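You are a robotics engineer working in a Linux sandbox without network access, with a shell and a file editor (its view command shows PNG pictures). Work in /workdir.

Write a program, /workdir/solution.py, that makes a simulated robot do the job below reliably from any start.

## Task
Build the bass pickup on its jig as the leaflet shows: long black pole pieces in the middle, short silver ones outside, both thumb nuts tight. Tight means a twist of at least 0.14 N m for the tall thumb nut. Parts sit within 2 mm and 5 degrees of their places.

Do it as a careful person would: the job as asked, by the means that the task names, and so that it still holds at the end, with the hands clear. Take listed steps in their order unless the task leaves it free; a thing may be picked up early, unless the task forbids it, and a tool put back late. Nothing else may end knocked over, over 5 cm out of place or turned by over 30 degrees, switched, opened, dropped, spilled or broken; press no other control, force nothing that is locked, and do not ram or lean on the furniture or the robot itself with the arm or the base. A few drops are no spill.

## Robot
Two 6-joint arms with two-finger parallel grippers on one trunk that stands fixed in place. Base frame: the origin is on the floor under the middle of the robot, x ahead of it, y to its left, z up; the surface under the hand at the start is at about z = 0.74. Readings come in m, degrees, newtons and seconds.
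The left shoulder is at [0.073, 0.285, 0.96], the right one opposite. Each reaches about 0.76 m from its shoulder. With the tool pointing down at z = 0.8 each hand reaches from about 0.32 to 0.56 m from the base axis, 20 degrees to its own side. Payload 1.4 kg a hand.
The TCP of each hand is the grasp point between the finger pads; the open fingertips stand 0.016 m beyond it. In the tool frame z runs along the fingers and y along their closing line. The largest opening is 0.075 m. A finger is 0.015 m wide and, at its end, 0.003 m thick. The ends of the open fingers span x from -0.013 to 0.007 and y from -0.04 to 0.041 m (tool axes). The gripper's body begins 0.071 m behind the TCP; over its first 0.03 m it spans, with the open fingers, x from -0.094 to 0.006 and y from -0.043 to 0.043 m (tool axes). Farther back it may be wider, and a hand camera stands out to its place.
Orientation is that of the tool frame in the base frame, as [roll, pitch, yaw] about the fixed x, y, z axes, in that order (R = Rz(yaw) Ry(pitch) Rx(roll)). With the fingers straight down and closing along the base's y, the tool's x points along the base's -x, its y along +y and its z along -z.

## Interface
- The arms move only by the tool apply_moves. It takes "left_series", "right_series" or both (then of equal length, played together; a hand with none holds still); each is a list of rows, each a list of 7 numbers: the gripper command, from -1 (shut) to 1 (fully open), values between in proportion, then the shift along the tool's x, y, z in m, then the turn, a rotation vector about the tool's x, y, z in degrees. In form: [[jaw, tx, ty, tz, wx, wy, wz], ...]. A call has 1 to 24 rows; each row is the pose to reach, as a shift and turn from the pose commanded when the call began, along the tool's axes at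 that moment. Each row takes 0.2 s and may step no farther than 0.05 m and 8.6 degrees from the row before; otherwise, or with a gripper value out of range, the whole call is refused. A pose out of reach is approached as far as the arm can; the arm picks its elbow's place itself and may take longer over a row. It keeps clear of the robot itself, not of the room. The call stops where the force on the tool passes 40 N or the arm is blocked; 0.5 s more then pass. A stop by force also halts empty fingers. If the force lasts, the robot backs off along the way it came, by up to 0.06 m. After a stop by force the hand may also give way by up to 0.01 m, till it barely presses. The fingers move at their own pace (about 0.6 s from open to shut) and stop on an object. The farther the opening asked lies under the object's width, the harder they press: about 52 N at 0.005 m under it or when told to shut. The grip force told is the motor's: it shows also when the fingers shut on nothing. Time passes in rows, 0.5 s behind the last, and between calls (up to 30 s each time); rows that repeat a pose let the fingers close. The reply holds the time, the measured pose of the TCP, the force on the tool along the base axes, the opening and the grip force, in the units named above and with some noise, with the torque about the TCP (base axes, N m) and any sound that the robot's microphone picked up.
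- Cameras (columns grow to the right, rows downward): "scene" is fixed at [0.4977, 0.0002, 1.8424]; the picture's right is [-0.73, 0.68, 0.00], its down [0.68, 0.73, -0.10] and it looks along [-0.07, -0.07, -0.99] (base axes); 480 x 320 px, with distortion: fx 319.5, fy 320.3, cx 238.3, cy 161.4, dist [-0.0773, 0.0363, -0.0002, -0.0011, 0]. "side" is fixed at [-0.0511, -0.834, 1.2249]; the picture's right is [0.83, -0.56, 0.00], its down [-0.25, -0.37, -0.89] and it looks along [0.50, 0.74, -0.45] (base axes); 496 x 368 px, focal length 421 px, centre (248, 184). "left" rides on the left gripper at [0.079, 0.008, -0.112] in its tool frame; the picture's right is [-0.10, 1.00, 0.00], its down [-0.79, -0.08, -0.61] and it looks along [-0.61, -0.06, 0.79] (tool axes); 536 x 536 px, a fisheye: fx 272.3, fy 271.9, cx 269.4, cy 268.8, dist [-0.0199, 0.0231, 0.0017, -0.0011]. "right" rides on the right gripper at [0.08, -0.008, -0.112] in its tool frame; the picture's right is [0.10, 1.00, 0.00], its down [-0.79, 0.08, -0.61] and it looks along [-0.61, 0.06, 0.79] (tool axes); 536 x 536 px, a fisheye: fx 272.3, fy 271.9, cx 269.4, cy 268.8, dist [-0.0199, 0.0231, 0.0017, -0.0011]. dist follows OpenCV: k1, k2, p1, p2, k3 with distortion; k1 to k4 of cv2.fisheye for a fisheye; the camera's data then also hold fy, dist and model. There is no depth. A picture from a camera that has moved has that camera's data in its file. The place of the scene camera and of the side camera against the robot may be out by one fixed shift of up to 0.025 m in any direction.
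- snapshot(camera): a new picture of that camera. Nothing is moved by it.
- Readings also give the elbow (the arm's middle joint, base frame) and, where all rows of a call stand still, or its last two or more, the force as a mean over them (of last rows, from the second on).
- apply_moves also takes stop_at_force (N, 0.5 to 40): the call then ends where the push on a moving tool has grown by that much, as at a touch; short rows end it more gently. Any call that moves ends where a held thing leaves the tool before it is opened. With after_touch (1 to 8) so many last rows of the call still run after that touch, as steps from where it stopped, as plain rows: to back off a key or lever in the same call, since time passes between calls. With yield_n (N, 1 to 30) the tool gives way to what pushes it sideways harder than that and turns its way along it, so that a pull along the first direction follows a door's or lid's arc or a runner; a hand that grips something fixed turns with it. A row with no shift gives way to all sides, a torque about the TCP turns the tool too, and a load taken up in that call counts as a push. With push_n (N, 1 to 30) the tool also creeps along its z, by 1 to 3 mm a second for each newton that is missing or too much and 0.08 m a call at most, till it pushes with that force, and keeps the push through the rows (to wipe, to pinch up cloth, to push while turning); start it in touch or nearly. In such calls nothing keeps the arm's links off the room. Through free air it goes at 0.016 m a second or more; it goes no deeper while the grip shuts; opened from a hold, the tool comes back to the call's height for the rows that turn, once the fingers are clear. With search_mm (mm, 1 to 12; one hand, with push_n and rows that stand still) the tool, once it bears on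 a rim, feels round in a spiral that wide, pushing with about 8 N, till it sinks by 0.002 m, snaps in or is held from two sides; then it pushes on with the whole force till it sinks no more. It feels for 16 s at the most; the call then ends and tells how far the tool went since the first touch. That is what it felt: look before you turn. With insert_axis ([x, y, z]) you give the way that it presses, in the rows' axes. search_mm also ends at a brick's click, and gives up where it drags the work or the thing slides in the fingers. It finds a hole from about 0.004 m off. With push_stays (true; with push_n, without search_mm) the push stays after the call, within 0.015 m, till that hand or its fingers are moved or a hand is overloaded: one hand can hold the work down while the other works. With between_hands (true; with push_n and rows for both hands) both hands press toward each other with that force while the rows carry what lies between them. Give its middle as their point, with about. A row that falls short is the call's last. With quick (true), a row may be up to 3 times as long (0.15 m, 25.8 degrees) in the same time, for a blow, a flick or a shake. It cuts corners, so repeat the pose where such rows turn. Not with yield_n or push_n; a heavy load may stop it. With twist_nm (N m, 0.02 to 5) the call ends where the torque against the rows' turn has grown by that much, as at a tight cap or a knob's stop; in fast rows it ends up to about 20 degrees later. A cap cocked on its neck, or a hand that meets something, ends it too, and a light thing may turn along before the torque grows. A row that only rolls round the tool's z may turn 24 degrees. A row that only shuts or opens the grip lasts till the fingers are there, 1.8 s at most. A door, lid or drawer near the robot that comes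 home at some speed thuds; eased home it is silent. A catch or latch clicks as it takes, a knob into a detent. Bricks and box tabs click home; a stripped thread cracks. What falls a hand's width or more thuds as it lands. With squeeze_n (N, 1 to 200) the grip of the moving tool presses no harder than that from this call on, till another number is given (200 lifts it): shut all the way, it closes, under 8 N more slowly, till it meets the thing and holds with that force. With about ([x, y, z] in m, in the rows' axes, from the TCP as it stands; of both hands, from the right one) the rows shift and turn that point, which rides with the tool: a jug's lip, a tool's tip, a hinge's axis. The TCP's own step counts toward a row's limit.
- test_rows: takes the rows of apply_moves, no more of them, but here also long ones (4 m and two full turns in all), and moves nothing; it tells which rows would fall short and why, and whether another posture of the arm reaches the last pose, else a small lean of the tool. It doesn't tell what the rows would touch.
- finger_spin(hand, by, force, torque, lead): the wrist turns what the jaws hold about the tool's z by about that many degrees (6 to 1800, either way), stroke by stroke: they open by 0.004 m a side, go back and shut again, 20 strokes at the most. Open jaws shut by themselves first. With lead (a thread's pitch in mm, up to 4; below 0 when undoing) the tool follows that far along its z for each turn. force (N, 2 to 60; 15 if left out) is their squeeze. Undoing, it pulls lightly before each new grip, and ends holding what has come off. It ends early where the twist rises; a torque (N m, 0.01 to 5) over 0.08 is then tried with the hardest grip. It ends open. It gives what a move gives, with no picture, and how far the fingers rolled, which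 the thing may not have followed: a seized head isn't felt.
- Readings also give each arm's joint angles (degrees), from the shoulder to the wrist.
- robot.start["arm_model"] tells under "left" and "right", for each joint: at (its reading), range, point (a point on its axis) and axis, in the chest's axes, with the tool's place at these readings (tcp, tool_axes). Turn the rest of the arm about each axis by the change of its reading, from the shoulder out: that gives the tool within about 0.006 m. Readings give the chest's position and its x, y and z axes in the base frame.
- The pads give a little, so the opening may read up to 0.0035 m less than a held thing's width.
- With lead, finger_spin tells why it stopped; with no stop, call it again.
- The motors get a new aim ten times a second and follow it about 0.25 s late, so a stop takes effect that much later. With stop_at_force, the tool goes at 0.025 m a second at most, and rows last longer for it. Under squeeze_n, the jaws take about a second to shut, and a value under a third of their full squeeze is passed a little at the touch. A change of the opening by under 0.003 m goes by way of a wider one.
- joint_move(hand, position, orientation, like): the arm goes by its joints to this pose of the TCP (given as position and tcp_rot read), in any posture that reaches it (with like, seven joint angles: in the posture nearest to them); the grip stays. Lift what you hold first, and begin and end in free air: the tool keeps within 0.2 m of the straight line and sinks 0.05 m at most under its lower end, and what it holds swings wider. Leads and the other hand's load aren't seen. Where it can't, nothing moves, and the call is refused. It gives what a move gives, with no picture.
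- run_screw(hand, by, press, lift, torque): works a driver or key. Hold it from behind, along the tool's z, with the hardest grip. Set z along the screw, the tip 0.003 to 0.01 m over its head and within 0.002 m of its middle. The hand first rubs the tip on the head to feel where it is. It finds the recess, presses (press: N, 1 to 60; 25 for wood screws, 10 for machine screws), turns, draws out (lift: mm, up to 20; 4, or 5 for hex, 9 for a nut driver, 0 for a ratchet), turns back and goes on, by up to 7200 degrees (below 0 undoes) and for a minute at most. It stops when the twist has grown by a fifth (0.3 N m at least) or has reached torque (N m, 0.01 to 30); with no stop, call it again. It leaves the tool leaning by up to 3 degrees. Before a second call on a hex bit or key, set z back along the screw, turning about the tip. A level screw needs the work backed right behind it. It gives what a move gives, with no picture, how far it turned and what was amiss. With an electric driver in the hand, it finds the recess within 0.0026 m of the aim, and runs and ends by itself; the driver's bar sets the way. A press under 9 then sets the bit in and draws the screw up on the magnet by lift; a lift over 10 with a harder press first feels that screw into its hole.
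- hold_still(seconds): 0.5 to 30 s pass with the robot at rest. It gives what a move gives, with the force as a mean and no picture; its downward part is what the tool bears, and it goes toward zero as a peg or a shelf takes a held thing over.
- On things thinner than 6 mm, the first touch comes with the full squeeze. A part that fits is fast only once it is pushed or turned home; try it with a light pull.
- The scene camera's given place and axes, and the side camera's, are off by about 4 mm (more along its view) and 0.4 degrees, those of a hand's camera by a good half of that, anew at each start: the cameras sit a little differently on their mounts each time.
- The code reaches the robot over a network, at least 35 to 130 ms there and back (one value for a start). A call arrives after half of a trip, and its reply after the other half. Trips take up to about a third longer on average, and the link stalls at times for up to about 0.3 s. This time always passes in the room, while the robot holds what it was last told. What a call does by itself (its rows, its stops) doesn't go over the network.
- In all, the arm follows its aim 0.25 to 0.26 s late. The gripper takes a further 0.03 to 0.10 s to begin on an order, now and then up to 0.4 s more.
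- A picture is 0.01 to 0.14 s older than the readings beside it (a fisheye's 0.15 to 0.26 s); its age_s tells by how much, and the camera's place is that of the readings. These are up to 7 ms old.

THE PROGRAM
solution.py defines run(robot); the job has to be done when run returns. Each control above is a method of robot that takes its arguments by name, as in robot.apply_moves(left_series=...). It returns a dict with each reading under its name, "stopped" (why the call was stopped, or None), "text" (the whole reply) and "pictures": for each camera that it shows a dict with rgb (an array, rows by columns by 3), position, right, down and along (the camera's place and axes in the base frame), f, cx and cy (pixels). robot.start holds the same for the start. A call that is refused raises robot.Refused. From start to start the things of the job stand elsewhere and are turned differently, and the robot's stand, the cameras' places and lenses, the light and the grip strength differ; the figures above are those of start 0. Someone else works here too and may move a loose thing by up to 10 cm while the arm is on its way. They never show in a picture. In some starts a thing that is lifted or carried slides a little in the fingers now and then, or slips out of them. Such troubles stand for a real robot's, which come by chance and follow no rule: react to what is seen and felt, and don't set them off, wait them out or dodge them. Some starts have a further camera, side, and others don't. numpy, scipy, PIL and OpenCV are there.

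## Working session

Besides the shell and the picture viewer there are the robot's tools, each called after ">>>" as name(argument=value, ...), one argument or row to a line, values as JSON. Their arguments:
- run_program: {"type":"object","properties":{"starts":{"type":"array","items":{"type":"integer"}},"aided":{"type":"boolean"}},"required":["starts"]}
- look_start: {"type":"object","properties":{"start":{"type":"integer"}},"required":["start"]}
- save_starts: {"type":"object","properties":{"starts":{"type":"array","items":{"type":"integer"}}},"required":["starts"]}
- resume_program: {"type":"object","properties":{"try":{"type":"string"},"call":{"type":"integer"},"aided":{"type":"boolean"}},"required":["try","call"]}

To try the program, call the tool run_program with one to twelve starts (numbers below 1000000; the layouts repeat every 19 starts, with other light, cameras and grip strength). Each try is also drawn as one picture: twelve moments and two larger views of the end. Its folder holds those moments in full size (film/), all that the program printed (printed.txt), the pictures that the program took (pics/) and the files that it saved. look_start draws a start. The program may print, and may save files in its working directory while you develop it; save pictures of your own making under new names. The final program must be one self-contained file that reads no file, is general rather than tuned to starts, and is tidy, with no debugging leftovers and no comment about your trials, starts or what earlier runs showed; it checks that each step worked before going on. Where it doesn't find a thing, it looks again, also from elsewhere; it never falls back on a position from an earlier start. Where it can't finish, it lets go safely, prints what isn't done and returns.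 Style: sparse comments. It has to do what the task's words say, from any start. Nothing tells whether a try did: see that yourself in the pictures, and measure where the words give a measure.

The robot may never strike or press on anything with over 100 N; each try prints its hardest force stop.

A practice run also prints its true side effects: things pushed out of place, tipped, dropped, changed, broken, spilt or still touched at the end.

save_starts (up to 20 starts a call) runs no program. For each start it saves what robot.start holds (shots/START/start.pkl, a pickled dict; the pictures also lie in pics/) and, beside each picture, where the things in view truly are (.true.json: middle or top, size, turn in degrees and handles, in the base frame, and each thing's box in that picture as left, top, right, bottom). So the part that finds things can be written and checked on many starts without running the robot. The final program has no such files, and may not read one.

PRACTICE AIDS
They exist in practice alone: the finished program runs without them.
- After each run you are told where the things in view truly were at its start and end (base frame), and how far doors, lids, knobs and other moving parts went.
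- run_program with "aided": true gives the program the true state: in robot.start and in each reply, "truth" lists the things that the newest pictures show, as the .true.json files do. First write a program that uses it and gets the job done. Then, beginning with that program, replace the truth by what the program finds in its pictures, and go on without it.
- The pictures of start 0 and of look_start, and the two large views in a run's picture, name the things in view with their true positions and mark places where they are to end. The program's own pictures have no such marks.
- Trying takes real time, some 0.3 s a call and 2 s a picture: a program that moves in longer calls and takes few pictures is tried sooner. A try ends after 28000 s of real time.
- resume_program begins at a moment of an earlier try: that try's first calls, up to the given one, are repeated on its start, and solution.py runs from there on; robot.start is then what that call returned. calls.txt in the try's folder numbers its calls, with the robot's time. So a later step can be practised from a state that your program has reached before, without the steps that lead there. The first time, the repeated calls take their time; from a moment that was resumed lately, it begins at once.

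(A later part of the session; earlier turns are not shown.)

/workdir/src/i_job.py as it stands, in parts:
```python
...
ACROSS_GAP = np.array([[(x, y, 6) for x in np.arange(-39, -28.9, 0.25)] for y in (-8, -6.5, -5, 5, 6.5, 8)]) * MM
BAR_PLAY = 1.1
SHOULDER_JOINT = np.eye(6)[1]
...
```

View /workdir/v/a.png

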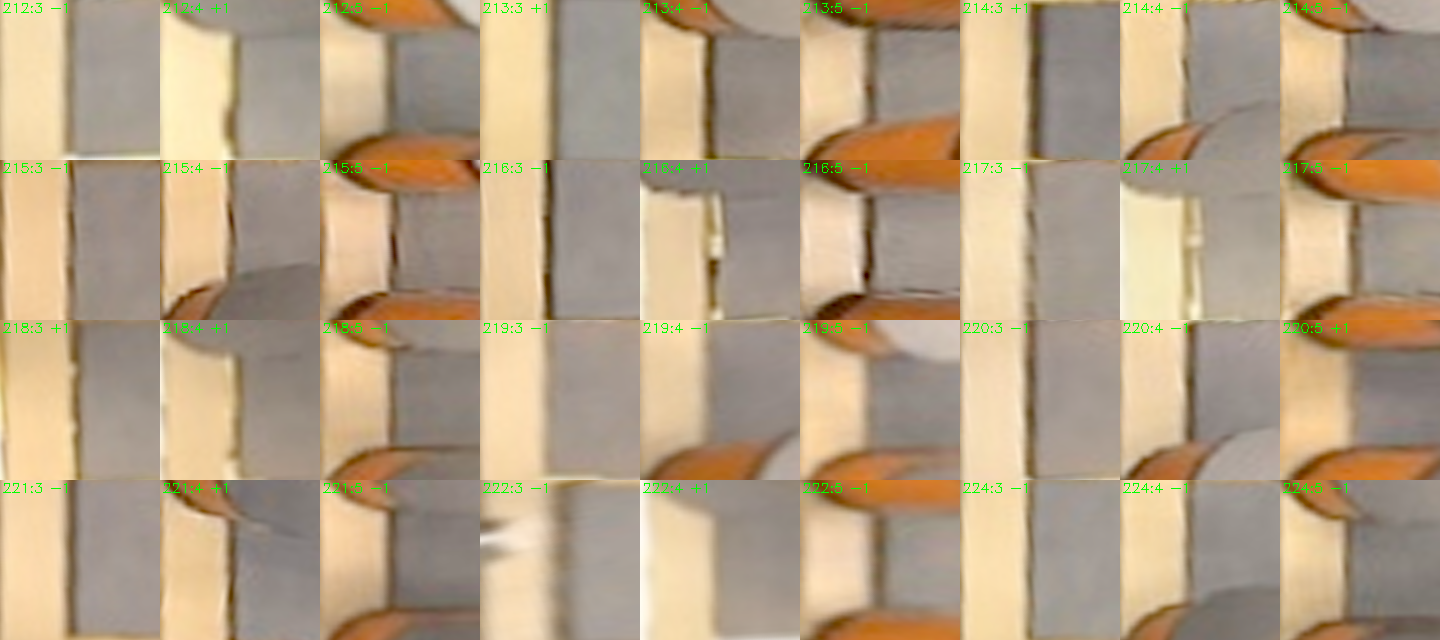

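```bash
cd /workdir/dev; sed -i 's/^BAR_PLAY = 1.1/BAR_PLAY = 1.2/' ../src/i_job.py; ./mk_final.sh; python3 lint.py ../solution.py; (python3 fake.py 11 2>&1 | tail -3) & (python3 fake2.py 7 2>&1 | tail -3); wait; cd ..; awk 'length>120' solution.py | head; grep -nE "open\(|pickle|import |truth" solution.py; diff final_029.py solution.py
```

```text
  2440  14887 117293 solution.py
arg edges eye
the pickup is built and both nuts are tight
7 time 1396 calls 728 pics 307
the pickup is built and both nuts are tight
11 time 1487 calls 812 pics 304
2:import collections
3:import contextlib
4:import itertools
6:import cv2
7:import numpy as np
8:from scipy import fft, ndimage
9:from scipy.spatial import ConvexHull
10:from scipy.spatial.transform import Rotation
1111c1111
< SEATING = {"long pole": (15, 40), "short pole": (15, 40), "nut": (-15, 35)}
---
> SEATING = {"bar": (-15, 45), "long pole": (15, 40), "short pole": (15, 40), "nut": (-15, 35)}
1513c1513,1517
<         return all(low < value < high for value, (low, high) in zip(self.colour(thing), LOOKS[thing.kind][2:]))
---
>         """An empty hole in the rack is nearly as dark as a long pole, but browner."""
>         bright, warm = self.colour(thing)
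>         if thing.kind == "long pole" and bright + 3 * warm > -0.3:
>             return False
>         return all(low < value < high for value, (low, high) in zip((bright, warm), LOOKS[thing.kind][2:]))
1844a1849,1850
> ACROSS_GAP = np.array([[(x, y, 6) for x in np.arange(-39, -28.9, 0.25)] for y in (-8, -6.5, -5, 5, 6.5, 8)]) * MM
> BAR_PLAY = 1.2
2180c2186,2193
<     def centre(self, arm, bar, seat, goal):
---
>     @staticmethod
>     def gap(view, T):
>         """How many mm wide the dark gap is between the spacer and the near end of the bar whose seat is at T."""
>         colours = np.median(view.sample(view.lens(apply(inv(view.camera().T) @ T, ACROSS_GAP))), 0)
>         shares = colours @ np.linalg.pinv([colours[:5].mean(0), colours[-8:].mean(0)])
>         return 0.3 + 0.25 * (1 - shares.sum(1)).sum()
> 
>     def centre(self, arm, seat, goal):
2182,2183c2195,2196
<         plate, opening = self.base(seat), arm.opening
<         for attempt in range(7):
---
>         opening = arm.opening
>         for attempt in range(6):
2185,2188c2198,2200
<             bar.put(plate.pose @ goal, spread(1.2, 0.05, 0.05, 1), plate)
<             quality = self.world.observe(view, bar)
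<             off = (inv(goal) @ bar.local)[0, 3]
<             if quality < 0.4 or abs(off) < (0.7 + 0.05 * attempt) * MM:
---
>             T = self.base(seat).T @ goal
>             off = self.gap(view, T) - BAR_PLAY
>             if not 0.35 + 0.04 * attempt < abs(off) < 2.2:
2191,2192c2203
<             middle = shifted(arm.T, -min(1.2 + 0.3 * attempt, 2) * off * bar.T[:3, 0])
<             arm.settle(middle, (0.5, 0.6, 0.8, 0.8, 0.8, 0.8), 3)
---
>             arm.settle(shifted(arm.T, -(off + 0.7 * np.sign(off)) * MM * T[:3, 0]), (0.5, 0.6, 0.8, 0.8, 0.8, 0.8), 3)
2217,2218c2228,2230
<             colours.append(np.log(np.median(view.sample(view.lens(points)[None])[0], 0).clip(0) + 5))
<         return (colours[0] - colours[1]) @ [1, 0, -1] < 1.15
---
>             colours.append(np.median(view.sample(view.lens(points)[None])[0], 0).clip(0) + 5)
>         red, _, blue = colours[0] / colours[1] + 0.3
>         return red < 1.85 * blue
2220,2221c2232,2233
<     def press_home(self, arm, pole, seat):
<         """Presses on the pole's top with the shut fingertips. Gives how many mm higher than its seat they find it."""
---
>     def press_home(self, arm, pole, seat, lead):
>         """Presses on the pole with the shut fingertips. Gives how many mm too high they find it, and how they skid."""
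2225c2237
<             arm.line(raised(frame(top - R @ tip, R), -depth), step=7, opening=0.0)
---
>             arm.line(raised(frame(top + lead - R @ tip, R), -depth), step=7, opening=0.0)
2227c2239,2240
<             if height < 1.8 or height > 10:
---
>             skid = (apply(arm.T, tip) - top) * [1, 1, 0]
>             if not 1.8 < height < 10 or norm(skid) > 4 * MM:
2229,2230c2242,2243
<         arm.rise(25)
<         return height
---
>         arm.line(raised(frame(top - R @ tip, R), 26))
>         return height, skid
2233c2246
<         base = self.base(seat)
---
>         base, above, lead = self.base(seat), arm.T, np.zeros(3)
2235c2248
<         for attempt in range(2):
---
>         for attempt in range(3):
2237,2238c2250,2254
<                 break
<             height = self.press_home(arm, pole, seat)
---
>                 if not all(self.plugged(view, pole, seat) for view in self.views_of(pole.centre, 0.17)):
>                     break
>                 self.arrive(arm, above, opening=0.03)
>                 self.look_at_seat(arm, seat)
>             height, skid = self.press_home(arm, pole, seat, lead)
2242c2258
<             if attempt and 3 < height < 10:
---
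>             if attempt == 2 and 3 < height < 10:
2244a2261
>             lead = lead - 0.5 * skid
2336c2353
<             self.centre(arm, thing, seat, goal)
---
>             self.centre(arm, seat, goal)
```

```bash
cd /workdir; cp solution.py final_033.py; cp -r src src_033
```

```text
(no output)
```

>>> run_program(
  starts=[223,225,226,227,228,229,230,236,237,239,241,243],
)

```text
start 223: the program ran to its end; ended at 1415 s after 936 calls; force stops 0; side effects: none; picture: runs/034_start223/film.png
truly, at the start (base frame, m): pickup base plate middle [0.404, 0.117, 0.749], turned -136.0 degrees; ferrite bar middle [0.641, 0.414, 0.743], turned 66.0 degrees; maple spacer middle [0.448, 0.37, 0.757], turned -19.0 degrees; pickup coil middle [0.365, 0.5, 0.746], turned 59.0 degrees; maple spacer middle [0.427, 0.309, 0.757], turned -19.0 degrees; pickup coil middle [0.492, 0.602, 0.746], turned -156.0 degrees; short pole piece middle [0.379, -0.003, 0.757], turned -82.0 degrees; long pole piece middle [0.383, -0.032, 0.759], turned -82.0 degrees; long pole piece middle [0.391, -0.092, 0.759], turned -82.0 degrees; short pole piece middle [0.387, -0.062, 0.757], turned -82.0 degrees; short pole piece middle [0.416, -0.028, 0.757], turned -82.0 degrees; long pole piece middle [0.412, 0.002, 0.759], turned -82.0 degrees; long pole piece middle [0.421, -0.058, 0.759], turned -82.0 degrees; short pole piece middle [0.425, -0.087, 0.757], turned -82.0 degrees; pickup shell middle [0.541, -0.295, 0.751], turned -66.0 degrees; tall thumb nut middle [0.329, -0.274, 0.754], turned 25.0 degrees
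truly, at the end (base frame, m): pickup base plate middle [0.5, 0.12, 0.769], turned 90.0 degrees; ferrite bar middle [0.5, 0.121, 0.765], turned -90.0 degrees; pickup coil middle [0.516, 0.12, 0.774], turned 90.0 degrees; maple spacer middle [0.5, 0.08, 0.765], turned -90.0 degrees; pickup coil middle [0.484, 0.12, 0.774], turned 90.0 degrees; short pole piece middle [0.516, 0.091, 0.774], turned -88.0 degrees; long pole piece middle [0.516, 0.11, 0.776], turned -88.0 degrees; long pole piece middle [0.484, 0.129, 0.776], turned -74.0 degrees; short pole piece middle [0.516, 0.148, 0.774], turned -76.0 degrees; short pole piece middle [0.484, 0.092, 0.774], turned -91.0 degrees; long pole piece middle [0.484, 0.11, 0.776], turned -57.0 degrees; long pole piece middle [0.516, 0.129, 0.776], turned -87.0 degrees; short pole piece middle [0.484, 0.149, 0.774], turned -56.0 degrees; pickup shell middle [0.5, 0.121, 0.773], turned -90.0 degrees; tall thumb nut middle [0.5, 0.18, 0.78], turned -158.0 degrees; tall thumb nut middle [0.5, 0.06, 0.78], turned -55.0 degrees
trying again: the shell has moved
the pickup is built and both nuts are tight

start 225: the program ran to its end; ended at 1336 s after 913 calls; force stops 0; side effects: none; picture: runs/034_start225/film.png
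truly, at the start (base frame, m): pickup base plate middle [0.636, 0.289, 0.763], turned -85.0 degrees; ferrite bar middle [0.336, -0.03, 0.743], turned -165.0 degrees; maple spacer middle [0.504, 0.265, 0.757], turned 3.0 degrees; pickup coil middle [0.298, 0.152, 0.746], turned -39.0 degrees; maple spacer middle [0.507, 0.2, 0.757], turned 3.0 degrees; pickup coil middle [0.615, 0.369, 0.746], turned -19.0 degrees; short pole piece middle [0.439, -0.139, 0.757], turned -75.0 degrees; long pole piece middle [0.446, -0.168, 0.759], turned -75.0 degrees; long pole piece middle [0.461, -0.226, 0.759], turned -75.0 degrees; short pole piece middle [0.454, -0.197, 0.757], turned -75.0 degrees; short pole piece middle [0.479, -0.159, 0.757], turned -75.0 degrees; long pole piece middle [0.472, -0.13, 0.759], turned -75.0 degrees; long pole piece middle [0.487, -0.188, 0.759], turned -75.0 degrees; short pole piece middle [0.494, -0.217, 0.757], turned -75.0 degrees; pickup shell middle [0.591, 0.025, 0.751], turned 145.0 degrees; tall thumb nut middle [0.389, -0.38, 0.754], turned 34.0 degrees
truly, at the end (base frame, m): pickup base plate middle [0.45, 0.021, 0.769], turned 90.0 degrees; ferrite bar middle [0.45, 0.021, 0.765], turned 90.0 degrees; maple spacer middle [0.45, 0.06, 0.765], turned 90.0 degrees; pickup coil middle [0.465, 0.021, 0.774], turned 90.0 degrees; maple spacer middle [0.45, -0.019, 0.765], turned 90.0 degrees; pickup coil middle [0.434, 0.02, 0.774], turned -90.0 degrees; short pole piece middle [0.466, 0.049, 0.774], turned -135.0 degrees; long pole piece middle [0.466, 0.03, 0.776], turned -121.0 degrees; long pole piece middle [0.434, 0.011, 0.776], turned -135.0 degrees; short pole piece middle [0.434, -0.008, 0.774], turned 58.0 degrees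; short pole piece middle [0.434, 0.049, 0.774], turned 50.0 degrees; long pole piece middle [0.466, 0.011, 0.776], turned -94.0 degrees; long pole piece middle [0.434, 0.03, 0.776], turned -104.0 degrees; short pole piece middle [0.466, -0.008, 0.774], turned 46.0 degrees; pickup shell middle [0.45, 0.02, 0.773], turned 90.0 degrees; tall thumb nut middle [0.45, 0.08, 0.78], turned 60.0 degrees
trying again: stopped in row 5 (right hand): the held thing left the tool
the pickup is built and both nuts are tight

start 226: the program ran to its end; ended at 1347 s after 864 calls; force stops 0; side effects: none; picture: runs/034_start226/film.png
truly, at the start (base frame, m): pickup base plate middle [0.599, 0.046, 0.753], turned -93.0 degrees; ferrite bar middle [0.559, -0.11, 0.743], turned 56.0 degrees; maple spacer middle [0.437, 0.158, 0.757], turned 0.0 degrees; pickup coil middle [0.267, 0.072, 0.746], turned -172.0 degrees; maple spacer middle [0.437, 0.093, 0.757], turned 0.0 degrees; pickup coil middle [0.412, 0.238, 0.746], turned -8.0 degrees; short pole piece middle [0.344, -0.177, 0.757], turned -63.0 degrees; long pole piece middle [0.357, -0.204, 0.759], turned -63.0 degrees; long pole piece middle [0.385, -0.257, 0.759], turned -63.0 degrees; short pole piece middle [0.371, -0.231, 0.757], turned -63.0 degrees; short pole piece middle [0.388, -0.188, 0.757], turned -63.0 degrees; long pole piece middle [0.374, -0.162, 0.759], turned -63.0 degrees; long pole piece middle [0.401, -0.215, 0.759], turned -63.0 degrees; short pole piece middle [0.415, -0.242, 0.757], turned -63.0 degrees; pickup shell middle [0.565, -0.391, 0.751], turned -69.0 degrees; tall thumb nut middle [0.269, -0.404, 0.754], turned -151.0 degrees
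truly, at the end (base frame, m): pickup base plate middle [0.45, -0.08, 0.769], turned 90.0 degrees; ferrite bar middle [0.449, -0.078, 0.765], turned 90.0 degrees; maple spacer middle [0.449, -0.04, 0.765], turned 90.0 degrees; pickup coil middle [0.465, -0.08, 0.774], turned 90.0 degrees; maple spacer middle [0.45, -0.119, 0.765], turned -90.0 degrees; pickup coil middle [0.434, -0.079, 0.774], turned -90.0 degrees; short pole piece middle [0.466, -0.108, 0.774], turned 75.0 degrees; long pole piece middle [0.466, -0.089, 0.776], turned 53.0 degrees; long pole piece middle [0.466, -0.07, 0.776], turned -149.0 degrees; short pole piece middle [0.434, -0.051, 0.774], turned 30.0 degrees; short pole piece middle [0.466, -0.051, 0.774], turned 60.0 degrees; long pole piece middle [0.434, -0.07, 0.776], turned -147.0 degrees; long pole piece middle [0.434, -0.089, 0.776], turned -90.0 degrees; short pole piece middle [0.434, -0.108, 0.774], turned 136.0 degrees; pickup shell middle [0.45, -0.08, 0.773], turned 90.0 degrees; tall thumb nut middle [0.45, -0.14, 0.78], turned 104.0 degrees
trying again: the bar is not where it was
the pickup is built and both nuts are tight

start 227: the program ran to its end; ended at 1358 s after 938 calls; force stops 0; side effects: none; picture: runs/034_start227/film.png
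truly, at the start (base frame, m): pickup base plate middle [0.546, 0.345, 0.749], turned 88.0 degrees; ferrite bar middle [0.32, -0.051, 0.743], turned -34.0 degrees; maple spacer middle [0.372, 0.179, 0.757], turned 5.0 degrees; pickup coil middle [0.337, 0.299, 0.746], turned 178.0 degrees; maple spacer middle [0.377, 0.114, 0.757], turned 5.0 degrees; pickup coil middle [0.251, 0.13, 0.746], turned 3.0 degrees; short pole piece middle [0.341, -0.254, 0.757], turned -92.0 degrees; long pole piece middle [0.34, -0.284, 0.759], turned -92.0 degrees; long pole piece middle [0.338, -0.344, 0.759], turned -92.0 degrees; short pole piece middle [0.339, -0.314, 0.757], turned -92.0 degrees; short pole piece middle [0.374, -0.286, 0.757], turned -92.0 degrees; long pole piece middle [0.375, -0.256, 0.759], turned -92.0 degrees; long pole piece middle [0.373, -0.316, 0.759], turned -92.0 degrees; short pole piece middle [0.372, -0.346, 0.757], turned -92.0 degrees; pickup shell middle [0.564, -0.228, 0.751], turned -51.0 degrees; tall thumb nut middle [0.623, -0.504, 0.754], turned 137.0 degrees
truly, at the end (base frame, m): pickup base plate middle [0.45, -0.08, 0.769], turned -90.0 degrees; ferrite bar middle [0.45, -0.081, 0.765], turned -90.0 degrees; maple spacer middle [0.45, -0.12, 0.765], turned -90.0 degrees; pickup coil middle [0.434, -0.08, 0.774], turned 90.0 degrees; maple spacer middle [0.45, -0.041, 0.765], turned -90.0 degrees; pickup coil middle [0.466, -0.08, 0.774], turned -90.0 degrees; short pole piece middle [0.466, -0.109, 0.774], turned -146.0 degrees; long pole piece middle [0.466, -0.09, 0.776], turned -146.0 degrees; long pole piece middle [0.466, -0.071, 0.776], turned 79.0 degrees; short pole piece middle [0.434, -0.052, 0.774], turned -124.0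 degrees; short pole piece middle [0.434, -0.109, 0.774], turned -149.0 degrees; long pole piece middle [0.434, -0.071, 0.776], turned -146.0 degrees; long pole piece middle [0.434, -0.09, 0.776], turned 169.0 degrees; short pole piece middle [0.466, -0.052, 0.774], turned 79.0 degrees; pickup shell middle [0.45, -0.08, 0.773], turned 90.0 degrees; tall thumb nut middle [0.45, -0.02, 0.78], turned -166.0 degrees
trying again: the coil is not where it was
the pickup is built and both nuts are tight

start 228: the program ran to its end; ended at 1325 s after 834 calls; force stops 0; side effects: none; picture: runs/034_start228/film.png
truly, at the start (base frame, m): pickup base plate middle [0.33, -0.013, 0.757], turned 71.0 degrees; ferrite bar middle [0.607, -0.028, 0.743], turned -126.0 degrees; maple spacer middle [0.462, 0.181, 0.757], turned 3.0 degrees; pickup coil middle [0.328, 0.077, 0.746], turned -64.0 degrees; maple spacer middle [0.466, 0.116, 0.757], turned 3.0 degrees; pickup coil middle [0.464, 0.296, 0.746], turned -90.0 degrees; short pole piece middle [0.406, -0.171, 0.752], turned -15.0 degrees; long pole piece middle [0.44, -0.298, 0.759], turned -69.0 degrees; long pole piece middle [0.461, -0.354, 0.759], turned -69.0 degrees; short pole piece middle [0.451, -0.326, 0.757], turned -69.0 degrees; short pole piece middle [0.472, -0.286, 0.757], turned -69.0 degrees; long pole piece middle [0.461, -0.258, 0.759], turned -69.0 degrees; long pole piece middle [0.482, -0.314, 0.759], turned -69.0 degrees; short pole piece middle [0.493, -0.342, 0.757], turned -69.0 degrees; pickup shell middle [0.69, -0.354, 0.751], turned 54.0 degrees; tall thumb nut middle [0.423, -0.514, 0.754], turned -147.0 degrees
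truly, at the end (base frame, m): pickup base plate middle [0.5, -0.081, 0.769], turned 90.0 degrees; ferrite bar middle [0.5, -0.08, 0.765], turned -91.0 degrees; maple spacer middle [0.501, -0.041, 0.765], turned 90.0 degrees; pickup coil middle [0.484, -0.08, 0.774], turned -90.0 degrees; maple spacer middle [0.5, -0.12, 0.765], turned -90.0 degrees; pickup coil middle [0.516, -0.08, 0.774], turned -90.0 degrees; short pole piece middle [0.516, -0.109, 0.774], turned -91.0 degrees; long pole piece middle [0.516, -0.071, 0.776], turned -138.0 degrees; long pole piece middle [0.484, -0.09, 0.776], turned 77.0 degrees; short pole piece middle [0.485, -0.052, 0.774], turned 89.0 degrees; short pole piece middle [0.516, -0.052, 0.774], turned -57.0 degrees; long pole piece middle [0.484, -0.071, 0.776], turned -149.0 degrees; long pole piece middle [0.516, -0.09, 0.776], turned 76.0 degrees; short pole piece middle [0.484, -0.109, 0.774], turned 76.0 degrees; pickup shell middle [0.5, -0.08, 0.773], turned 90.0 degrees; tall thumb nut middle [0.5, -0.14, 0.78], turned 157.0 degrees
the pickup is built and both nuts are tight

start 229: the program ran to its end; ended at 1285 s after 850 calls; force stops 0; side effects: none; picture: runs/034_start229/film.png
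truly, at the start (base frame, m): pickup base plate middle [0.419, 0.369, 0.749], turned -103.0 degrees; ferrite bar middle [0.653, 0.276, 0.743], turned 135.0 degrees; maple spacer middle [0.404, 0.201, 0.757], turned 0.0 degrees; pickup coil middle [0.53, 0.326, 0.746], turned -48.0 degrees; maple spacer middle [0.404, 0.136, 0.757], turned 0.0 degrees; pickup coil middle [0.573, 0.041, 0.746], turned 85.0 degrees; short pole piece middle [0.434, -0.185, 0.757], turned -92.0 degrees; long pole piece middle [0.433, -0.215, 0.759], turned -92.0 degrees; long pole piece middle [0.431, -0.275, 0.759], turned -92.0 degrees; short pole piece middle [0.432, -0.245, 0.757], turned -92.0 degrees; short pole piece middle [0.467, -0.216, 0.757], turned -92.0 degrees; long pole piece middle [0.468, -0.186, 0.759], turned -92.0 degrees; long pole piece middle [0.466, -0.246, 0.759], turned -92.0 degrees; short pole piece middle [0.465, -0.276, 0.757], turned -92.0 degrees; pickup shell middle [0.251, -0.178, 0.751], turned -138.0 degrees; tall thumb nut middle [0.533, -0.316, 0.754], turned -18.0 degrees
truly, at the end (base frame, m): pickup base plate middle [0.45, -0.029, 0.769], turned 90.0 degrees; ferrite bar middle [0.45, -0.029, 0.765], turned 90.0 degrees; maple spacer middle [0.45, -0.069, 0.765], turned 90.0 degrees; pickup coil middle [0.466, -0.029, 0.774], turned -90.0 degrees; maple spacer middle [0.45, 0.01, 0.765], turned 89.0 degrees; pickup coil middle [0.434, -0.029, 0.774], turned 89.0 degrees; short pole piece middle [0.466, -0.058, 0.774], turned -166.0 degrees; long pole piece middle [0.466, -0.039, 0.776], turned -166.0 degrees; long pole piece middle [0.434, -0.039, 0.776], turned -169.0 degrees; short pole piece middle [0.434, -0.058, 0.774], turned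 -147.0 degrees; short pole piece middle [0.434, -0.001, 0.774], turned -133.0 degrees; long pole piece middle [0.466, -0.02, 0.776], turned -136.0 degrees; long pole piece middle [0.434, -0.02, 0.776], turned -134.0 degrees; short pole piece middle [0.466, -0.001, 0.774], turned 59.0 degrees; pickup shell middle [0.45, -0.03, 0.773], turned 90.0 degrees; tall thumb nut middle [0.45, 0.03, 0.78], turned 5.0 degrees
the pickup is built and both nuts are tight

start 230: the program ran to its end; ended at 1279 s after 837 calls; force stops 0; side effects: none; picture: runs/034_start230/film.png
truly, at the start (base frame, m): pickup base plate middle [0.36, 0.251, 0.759], turned -98.0 degrees; ferrite bar middle [0.387, 0.016, 0.743], turned 153.0 degrees; maple spacer middle [0.494, 0.19, 0.757], turned -9.0 degrees; pickup coil middle [0.34, 0.265, 0.746], turned -105.0 degrees; maple spacer middle [0.483, 0.126, 0.757], turned -9.0 degrees; pickup coil middle [0.484, 0.31, 0.746], turned 23.0 degrees; short pole piece middle [0.353, -0.193, 0.757], turned -70.0 degrees; long pole piece middle [0.363, -0.221, 0.759], turned -70.0 degrees; long pole piece middle [0.384, -0.277, 0.759], turned -70.0 degrees; short pole piece middle [0.374, -0.249, 0.757], turned -70.0 degrees; short pole piece middle [0.395, -0.209, 0.757], turned -70.0 degrees; long pole piece middle [0.385, -0.181, 0.759], turned -70.0 degrees; long pole piece middle [0.406, -0.237, 0.759], turned -70.0 degrees; short pole piece middle [0.416, -0.265, 0.757], turned -70.0 degrees; pickup shell middle [0.611, -0.241, 0.751], turned -45.0 degrees; tall thumb nut middle [0.46, -0.397, 0.754], turned -59.0 degrees
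truly, at the end (base frame, m): pickup base plate middle [0.5, -0.03, 0.769], turned -90.0 degrees; ferrite bar middle [0.501, -0.029, 0.765], turned -90.0 degrees; maple spacer middle [0.5, -0.07, 0.765], turned 90.0 degrees; pickup coil middle [0.485, -0.03, 0.774], turned 90.0 degrees; maple spacer middle [0.5, 0.01, 0.765], turned 90.0 degrees; pickup coil middle [0.516, -0.03, 0.774], turned -90.0 degrees; short pole piece middle [0.485, -0.002, 0.774], turned -46.0 degrees; long pole piece middle [0.517, -0.04, 0.776], turned -148.0 degrees; long pole piece middle [0.516, -0.02, 0.776], turned -45.0 degrees; pickup shell middle [0.501, -0.03, 0.773], turned 90.0 degrees; tall thumb nut middle [0.5, 0.03, 0.78], turned -75.0 degrees; tall thumb nut middle [0.5, -0.09, 0.78], turned 52.0 degrees; pole piece rack middle [0.379, -0.229, 0.746], turned -70.0 degrees
the pickup is built and both nuts are tight

start 236: the program ran to its end; ended at 1772 s after 1222 calls; force stops 0; side effects: none; picture: runs/034_start236/film.png
truly, at the start (base frame, m): pickup base plate middle [0.311, 0.167, 0.749], turned 93.0 degrees; ferrite bar middle [0.621, 0.228, 0.757], turned 144.0 degrees; maple spacer middle [0.529, 0.227, 0.757], turned 2.0 degrees; pickup coil middle [0.343, 0.096, 0.746], turned 39.0 degrees; maple spacer middle [0.531, 0.162, 0.757], turned 2.0 degrees; pickup coil middle [0.74, 0.236, 0.746], turned 84.0 degrees; short pole piece middle [0.485, -0.224, 0.757], turned -55.0 degrees; long pole piece middle [0.502, -0.249, 0.759], turned -55.0 degrees; long pole piece middle [0.536, -0.298, 0.759], turned -55.0 degrees; short pole piece middle [0.519, -0.273, 0.757], turned -55.0 degrees; short pole piece middle [0.53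, -0.229, 0.757], turned -55.0 degrees; long pole piece middle [0.675, -0.022, 0.754], turned -24.0 degrees; long pole piece middle [0.547, -0.254, 0.759], turned -55.0 degrees; short pole piece middle [0.564, -0.279, 0.757], turned -55.0 degrees; pickup shell middle [0.395, -0.105, 0.751], turned -179.0 degrees; tall thumb nut middle [0.623, -0.305, 0.754], turned 143.0 degrees
truly, at the end (base frame, m): pickup base plate middle [0.55, -0.03, 0.769], turned 90.0 degrees; pickup coil middle [0.565, -0.03, 0.774], turned 90.0 degrees; pickup coil middle [0.534, -0.03, 0.774], turned -90.0 degrees; short pole piece middle [0.533, -0.058, 0.774], turned -90.0 degrees; long pole piece middle [0.565, -0.039, 0.776], turned -93.0 degrees; long pole piece middle [0.566, -0.02, 0.776], turned -94.0 degrees; short pole piece middle [0.565, -0.058, 0.774], turned 45.0 degrees; short pole piece middle [0.566, -0.001, 0.774], turned 44.0 degrees; long pole piece middle [0.534, -0.02, 0.776], turned 61.0 degrees; long pole piece middle [0.534, -0.039, 0.776], turned -55.0 degrees; short pole piece middle [0.534, -0.001, 0.774], turned 13.0 degrees; pickup shell middle [0.549, -0.03, 0.773], turned 90.0 degrees; tall thumb nut middle [0.55, 0.03, 0.78], turned 38.0 degrees; tall thumb nut middle [0.55, -0.09, 0.78], turned 128.0 degrees; pole piece rack middle [0.518, -0.251, 0.746], turned -56.0 degrees
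trying again: stopped in row 12 (left hand): the held thing left the tool
trying again: the coil is not where it was
trying again: the coil has moved
trying again: the coil has moved
trying again: the coil has moved
trying again: no long pole can be taken
trying again: stopped in row 9 (left hand): the held thing left the tool
trying again: stopped in row 4 (left hand): the held thing left the tool
the pickup is built and both nuts are tight

start 237: the program ran to its end; ended at 1373 s after 928 calls; force stops 0; side effects: none; picture: runs/034_start237/film.png
truly, at the start (base frame, m): pickup base plate middle [0.459, 0.443, 0.749], turned -77.0 degrees; ferrite bar middle [0.426, 0.196, 0.743], turned 7.0 degrees; maple spacer middle [0.508, 0.281, 0.757], turned 11.0 degrees; pickup coil middle [0.324, 0.416, 0.746], turned -94.0 degrees; maple spacer middle [0.521, 0.217, 0.757], turned 11.0 degrees; pickup coil middle [0.366, 0.093, 0.746], turned -148.0 degrees; short pole piece middle [0.366, -0.023, 0.757], turned -103.0 degrees; long pole piece middle [0.359, -0.052, 0.759], turned -103.0 degrees; long pole piece middle [0.525, -0.196, 0.754], turned 33.0 degrees; short pole piece middle [0.352, -0.081, 0.757], turned -103.0 degrees; short pole piece middle [0.392, -0.059, 0.757], turned -103.0 degrees; long pole piece middle [0.399, -0.03, 0.759], turned -103.0 degrees; long pole piece middle [0.385, -0.089, 0.759], turned -103.0 degrees; short pole piece middle [0.379, -0.118, 0.757], turned -103.0 degrees; pickup shell middle [0.612, -0.053, 0.751], turned 69.0 degrees; tall thumb nut middle [0.346, -0.222, 0.754], turned -65.0 degrees
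truly, at the end (base frame, m): pickup base plate middle [0.5, 0.07, 0.769], turned -90.0 degrees; ferrite bar middle [0.5, 0.071, 0.765], turned -90.0 degrees; maple spacer middle [0.5, 0.11, 0.765], turned 90.0 degrees; pickup coil middle [0.484, 0.07, 0.774], turned 90.0 degrees; maple spacer middle [0.5, 0.031, 0.765], turned 90.0 degrees; pickup coil middle [0.515, 0.07, 0.774], turned 90.0 degrees; short pole piece middle [0.516, 0.099, 0.774], turned -180.0 degrees; long pole piece middle [0.516, 0.061, 0.776], turned -91.0 degrees; long pole piece middle [0.484, 0.08, 0.776], turned 34.0 degrees; short pole piece middle [0.484, 0.042, 0.774], turned -91.0 degrees; short pole piece middle [0.516, 0.042, 0.774], turned -93.0 degrees; long pole piece middle [0.484, 0.061, 0.776], turned -103.0 degrees; long pole piece middle [0.516, 0.08, 0.776], turned -90.0 degrees; short pole piece middle [0.484, 0.099, 0.774], turned -90.0 degrees; pickup shell middle [0.5, 0.07, 0.773], turned 90.0 degrees; tall thumb nut middle [0.5, 0.01, 0.78], turned -42.0 degrees
the pickup is built and both nuts are tight

start 239: the program ran to its end; ended at 2544 s after 2457 calls; force stops 0; side effects: none; picture: runs/034_start239/film.png
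truly, at the start (base frame, m): pickup base plate middle [0.533, 0.456, 0.749], turned 113.0 degrees; ferrite bar middle [0.65, -0.083, 0.743], turned -89.0 degrees; maple spacer middle [0.594, 0.245, 0.757], turned 3.0 degrees; pickup coil middle [0.398, 0.168, 0.746], turned 78.0 degrees; maple spacer middle [0.597, 0.18, 0.757], turned 3.0 degrees; pickup coil middle [0.572, 0.065, 0.746], turned -113.0 degrees; short pole piece middle [0.364, -0.11, 0.757], turned -95.0 degrees; long pole piece middle [0.361, -0.139, 0.759], turned -95.0 degrees; long pole piece middle [0.356, -0.199, 0.759], turned -95.0 degrees; short pole piece middle [0.358, -0.169, 0.757], turned -95.0 degrees; short pole piece middle [0.395, -0.142, 0.757], turned -95.0 degrees; long pole piece middle [0.419, 0.005, 0.754], turned -9.0 degrees; long pole piece middle [0.392, -0.172, 0.759], turned -95.0 degrees; short pole piece middle [0.39, -0.202, 0.757], turned -95.0 degrees; pickup shell middle [0.602, -0.234, 0.751], turned -75.0 degrees; tall thumb nut middle [0.42, -0.339, 0.754], turned 50.0 degrees
truly, at the end (base frame, m): pickup base plate middle [0.5, 0.02, 0.769], turned 91.0 degrees; ferrite bar middle [0.365, 0.04, 0.743], turned -150.0 degrees; maple spacer middle [0.502, 0.051, 0.765], turned -88.0 degrees; pickup coil middle [0.398, 0.168, 0.746], turned 78.0 degrees; maple spacer middle [0.5, -0.02, 0.765], turned -89.0 degrees; pickup coil middle [0.572, 0.065, 0.746], turned -113.0 degrees; short pole piece middle [0.364, -0.11, 0.757], turned -95.0 degrees; long pole piece middle [0.361, -0.139, 0.759], turned -95.0 degrees; long pole piece middle [0.356, -0.199, 0.759], turned -95.0 degrees; short pole piece middle [0.358, -0.169, 0.757], turned -95.0 degrees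; short pole piece middle [0.395, -0.142, 0.757], turned -95.0 degrees; long pole piece middle [0.419, 0.005, 0.754], turned -9.0 degrees; long pole piece middle [0.392, -0.172, 0.759], turned -95.0 degrees; short pole piece middle [0.39, -0.202, 0.757], turned -95.0 degrees; pickup shell middle [0.602, -0.234, 0.751], turned -75.0 degrees; tall thumb nut middle [0.42, -0.339, 0.754], turned 50.0 degrees
trying again: stopped in row 7 (left hand): the held thing left the tool
trying again: the bar does not go into its seat
trying again: the bar does not go into its seat
trying again: the bar does not go into its seat
trying again: the bar does not go into its seat
trying again: the bar does not go into its seat
trying again: the bar does not go into its seat
trying again: the bar does not go into its seat
trying again: stopped in row 5 (right hand): the held thing left the tool
trying again: the bar does not go into its seat
trying again: the bar does not go into its seat
trying again: the bar does not go into its seat
trying again: the bar does not go into its seat
trying again: the bar does not go into its seat
giving up: the bar could not be put in
not done: bar, coil, coil, long pole, long pole, long pole, long pole, short pole, short pole, short pole, short pole, shell, nut, nut

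start 241: the program ran to its end; ended at 1312 s after 880 calls; force stops 0; side effects: none; picture: runs/034_start241/film.png
truly, at the start (base frame, m): pickup base plate middle [0.408, 0.235, 0.749], turned -95.0 degrees; ferrite bar middle [0.616, -0.017, 0.743], turned -9.0 degrees; maple spacer middle [0.515, 0.309, 0.757], turned 0.0 degrees; pickup coil middle [0.653, 0.389, 0.746], turned 156.0 degrees; maple spacer middle [0.515, 0.244, 0.757], turned 0.0 degrees; pickup coil middle [0.382, 0.476, 0.746], turned -47.0 degrees; short pole piece middle [0.414, -0.134, 0.757], turned -62.0 degrees; long pole piece middle [0.428, -0.16, 0.759], turned -62.0 degrees; long pole piece middle [0.457, -0.213, 0.759], turned -62.0 degrees; short pole piece middle [0.443, -0.187, 0.757], turned -62.0 degrees; short pole piece middle [0.458, -0.144, 0.757], turned -62.0 degrees; long pole piece middle [0.444, -0.118, 0.759], turned -62.0 degrees; long pole piece middle [0.473, -0.17, 0.759], turned -62.0 degrees; short pole piece middle [0.487, -0.197, 0.757], turned -62.0 degrees; pickup shell middle [0.461, -0.321, 0.751], turned 158.0 degrees; tall thumb nut middle [0.364, -0.227, 0.754], turned -53.0 degrees
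truly, at the end (base frame, m): pickup base plate middle [0.5, 0.069, 0.769], turned -90.0 degrees; ferrite bar middle [0.5, 0.069, 0.765], turned -90.0 degrees; maple spacer middle [0.501, 0.03, 0.765], turned -90.0 degrees; pickup coil middle [0.485, 0.07, 0.774], turned 90.0 degrees; maple spacer middle [0.5, 0.109, 0.765], turned 90.0 degrees; pickup coil middle [0.516, 0.07, 0.774], turned -90.0 degrees; short pole piece middle [0.517, 0.041, 0.774], turned -135.0 degrees; long pole piece middle [0.484, 0.06, 0.776], turned -135.0 degrees; long pole piece middle [0.516, 0.079, 0.776], turned 76.0 degrees; short pole piece middle [0.517, 0.098, 0.774], turned 60.0 degrees; short pole piece middle [0.485, 0.041, 0.774], turned -120.0 degrees; long pole piece middle [0.516, 0.06, 0.776], turned -33.0 degrees; long pole piece middle [0.485, 0.079, 0.776], turned -103.0 degrees; short pole piece middle [0.484, 0.098, 0.774], turned 58.0 degrees; pickup shell middle [0.501, 0.07, 0.773], turned -90.0 degrees; tall thumb nut middle [0.5, 0.01, 0.78], turned -27.0 degrees
the pickup is built and both nuts are tight

start 243: the program ran to its end; ended at 1330 s after 900 calls; force stops 0; side effects: none; picture: runs/034_start243/film.png
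truly, at the start (base frame, m): pickup base plate middle [0.569, 0.419, 0.749], turned -125.0 degrees; ferrite bar middle [0.311, 0.045, 0.743], turned 129.0 degrees; maple spacer middle [0.492, 0.238, 0.757], turned 20.0 degrees; pickup coil middle [0.382, 0.21, 0.746], turned 33.0 degrees; maple spacer middle [0.514, 0.177, 0.757], turned 20.0 degrees; pickup coil middle [0.424, 0.391, 0.746], turned 124.0 degrees; short pole piece middle [0.33, -0.041, 0.757], turned -112.0 degrees; long pole piece middle [0.318, -0.069, 0.759], turned -112.0 degrees; long pole piece middle [0.295, -0.124, 0.759], turned -112.0 degrees; short pole piece middle [0.307, -0.097, 0.757], turned -112.0 degrees; short pole piece middle [0.35, -0.082, 0.757], turned -112.0 degrees; long pole piece middle [0.361, -0.054, 0.759], turned -112.0 degrees; long pole piece middle [0.338, -0.11, 0.759], turned -112.0 degrees; short pole piece middle [0.306, -0.165, 0.745], turned -20.0 degrees; pickup shell middle [0.585, -0.098, 0.751], turned -146.0 degrees; tall thumb nut middle [0.474, -0.314, 0.754], turned 66.0 degrees
truly, at the end (base frame, m): pickup base plate middle [0.45, 0.02, 0.769], turned 90.0 degrees; ferrite bar middle [0.45, 0.021, 0.765], turned 90.0 degrees; maple spacer middle [0.45, 0.06, 0.765], turned 90.0 degrees; pickup coil middle [0.465, 0.02, 0.774], turned -90.0 degrees; maple spacer middle [0.45, -0.019, 0.765], turned 90.0 degrees; pickup coil middle [0.434, 0.02, 0.774], turned 90.0 degrees; short pole piece middle [0.465, 0.049, 0.774], turned -103.0 degrees; long pole piece middle [0.466, 0.011, 0.776], turned -77.0 degrees; long pole piece middle [0.466, 0.03, 0.776], turned -79.0 degrees; short pole piece middle [0.434, -0.008, 0.774], turned -135.0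 degrees; short pole piece middle [0.466, -0.008, 0.774], turned -14.0 degrees; long pole piece middle [0.434, 0.011, 0.776], turned -102.0 degrees; long pole piece middle [0.434, 0.03, 0.776], turned -104.0 degrees; short pole piece middle [0.434, 0.049, 0.774], turned -136.0 degrees; pickup shell middle [0.45, 0.021, 0.773], turned -90.0 degrees; tall thumb nut middle [0.45, -0.04, 0.78], turned -150.0 degrees
the pickup is built and both nuts are tight
```

```bash
cd /workdir; cmp solution.py final_033.py && echo same; ls runs | tail -15; ls runs/034_start239 runs/034_start239/pics | head -80; cat runs/034_start239/printed.txt
```

```text
same
032_start221
032_start222
032_start224
034_start223
034_start225
034_start226
034_start227
034_start228
034_start229
034_start230
034_start236
034_start237
034_start239
034_start241
034_start243
runs/034_start239:
calls.txt
film
film.png
pics
printed.txt
solution.py

runs/034_start239/pics:
000_left.json
000_left.png
000_right.json
000_right.png
000_scene.json
000_scene.png
000_side.json
000_side.png
005_left.json
005_left.png
008_left.json
008_left.png
010_left.json
010_left.png
013_left.json
013_left.png
015_left.json
015_left.png
018_left.json
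018_left.png
020_left.json
020_left.png
024_right.json
024_right.png
027_right.json
027_right.png
029_right.json
029_right.png
032_right.json
032_right.png
034_right.json
034_right.png
037_right.json
037_right.png
039_right.json
039_right.png
042_right.json
042_right.png
044_right.json
044_right.png
050_left.json
050_left.png
052_left.json
052_left.png
056_left.json
056_left.png
064_left.json
064_left.png
070_left.json
070_left.png
073_left.json
073_left.png
077_left.json
077_left.png
081_left.json
081_left.png
083_left.json
083_left.png
085_left.json
085_left.png
087_left.json
087_left.png
092_left.json
092_left.png
097_left.json
097_left.png
099_left.json
099_left.png
1001_left.json
1001_left.png
1003_left.json
trying again: stopped in row 7 (left hand): the held thing left the tool
trying again: the bar does not go into its seat
trying again: the bar does not go into its seat
trying again: the bar does not go into its seat
trying again: the bar does not go into its seat
trying again: the bar does not go into its seat
trying again: the bar does not go into its seat
trying again: the bar does not go into its seat
trying again: stopped in row 5 (right hand): the held thing left the tool
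trying again: the bar does not go into its seat
trying again: the bar does not go into its seat
trying again: the bar does not go into its seat
trying again: the bar does not go into its seat
trying again: the bar does not go into its seat
giving up: the bar could not be put in
not done: bar, coil, coil, long pole, long pole, long pole, long pole, short pole, short pole, short pole, short pole, shell, nut, nut
```

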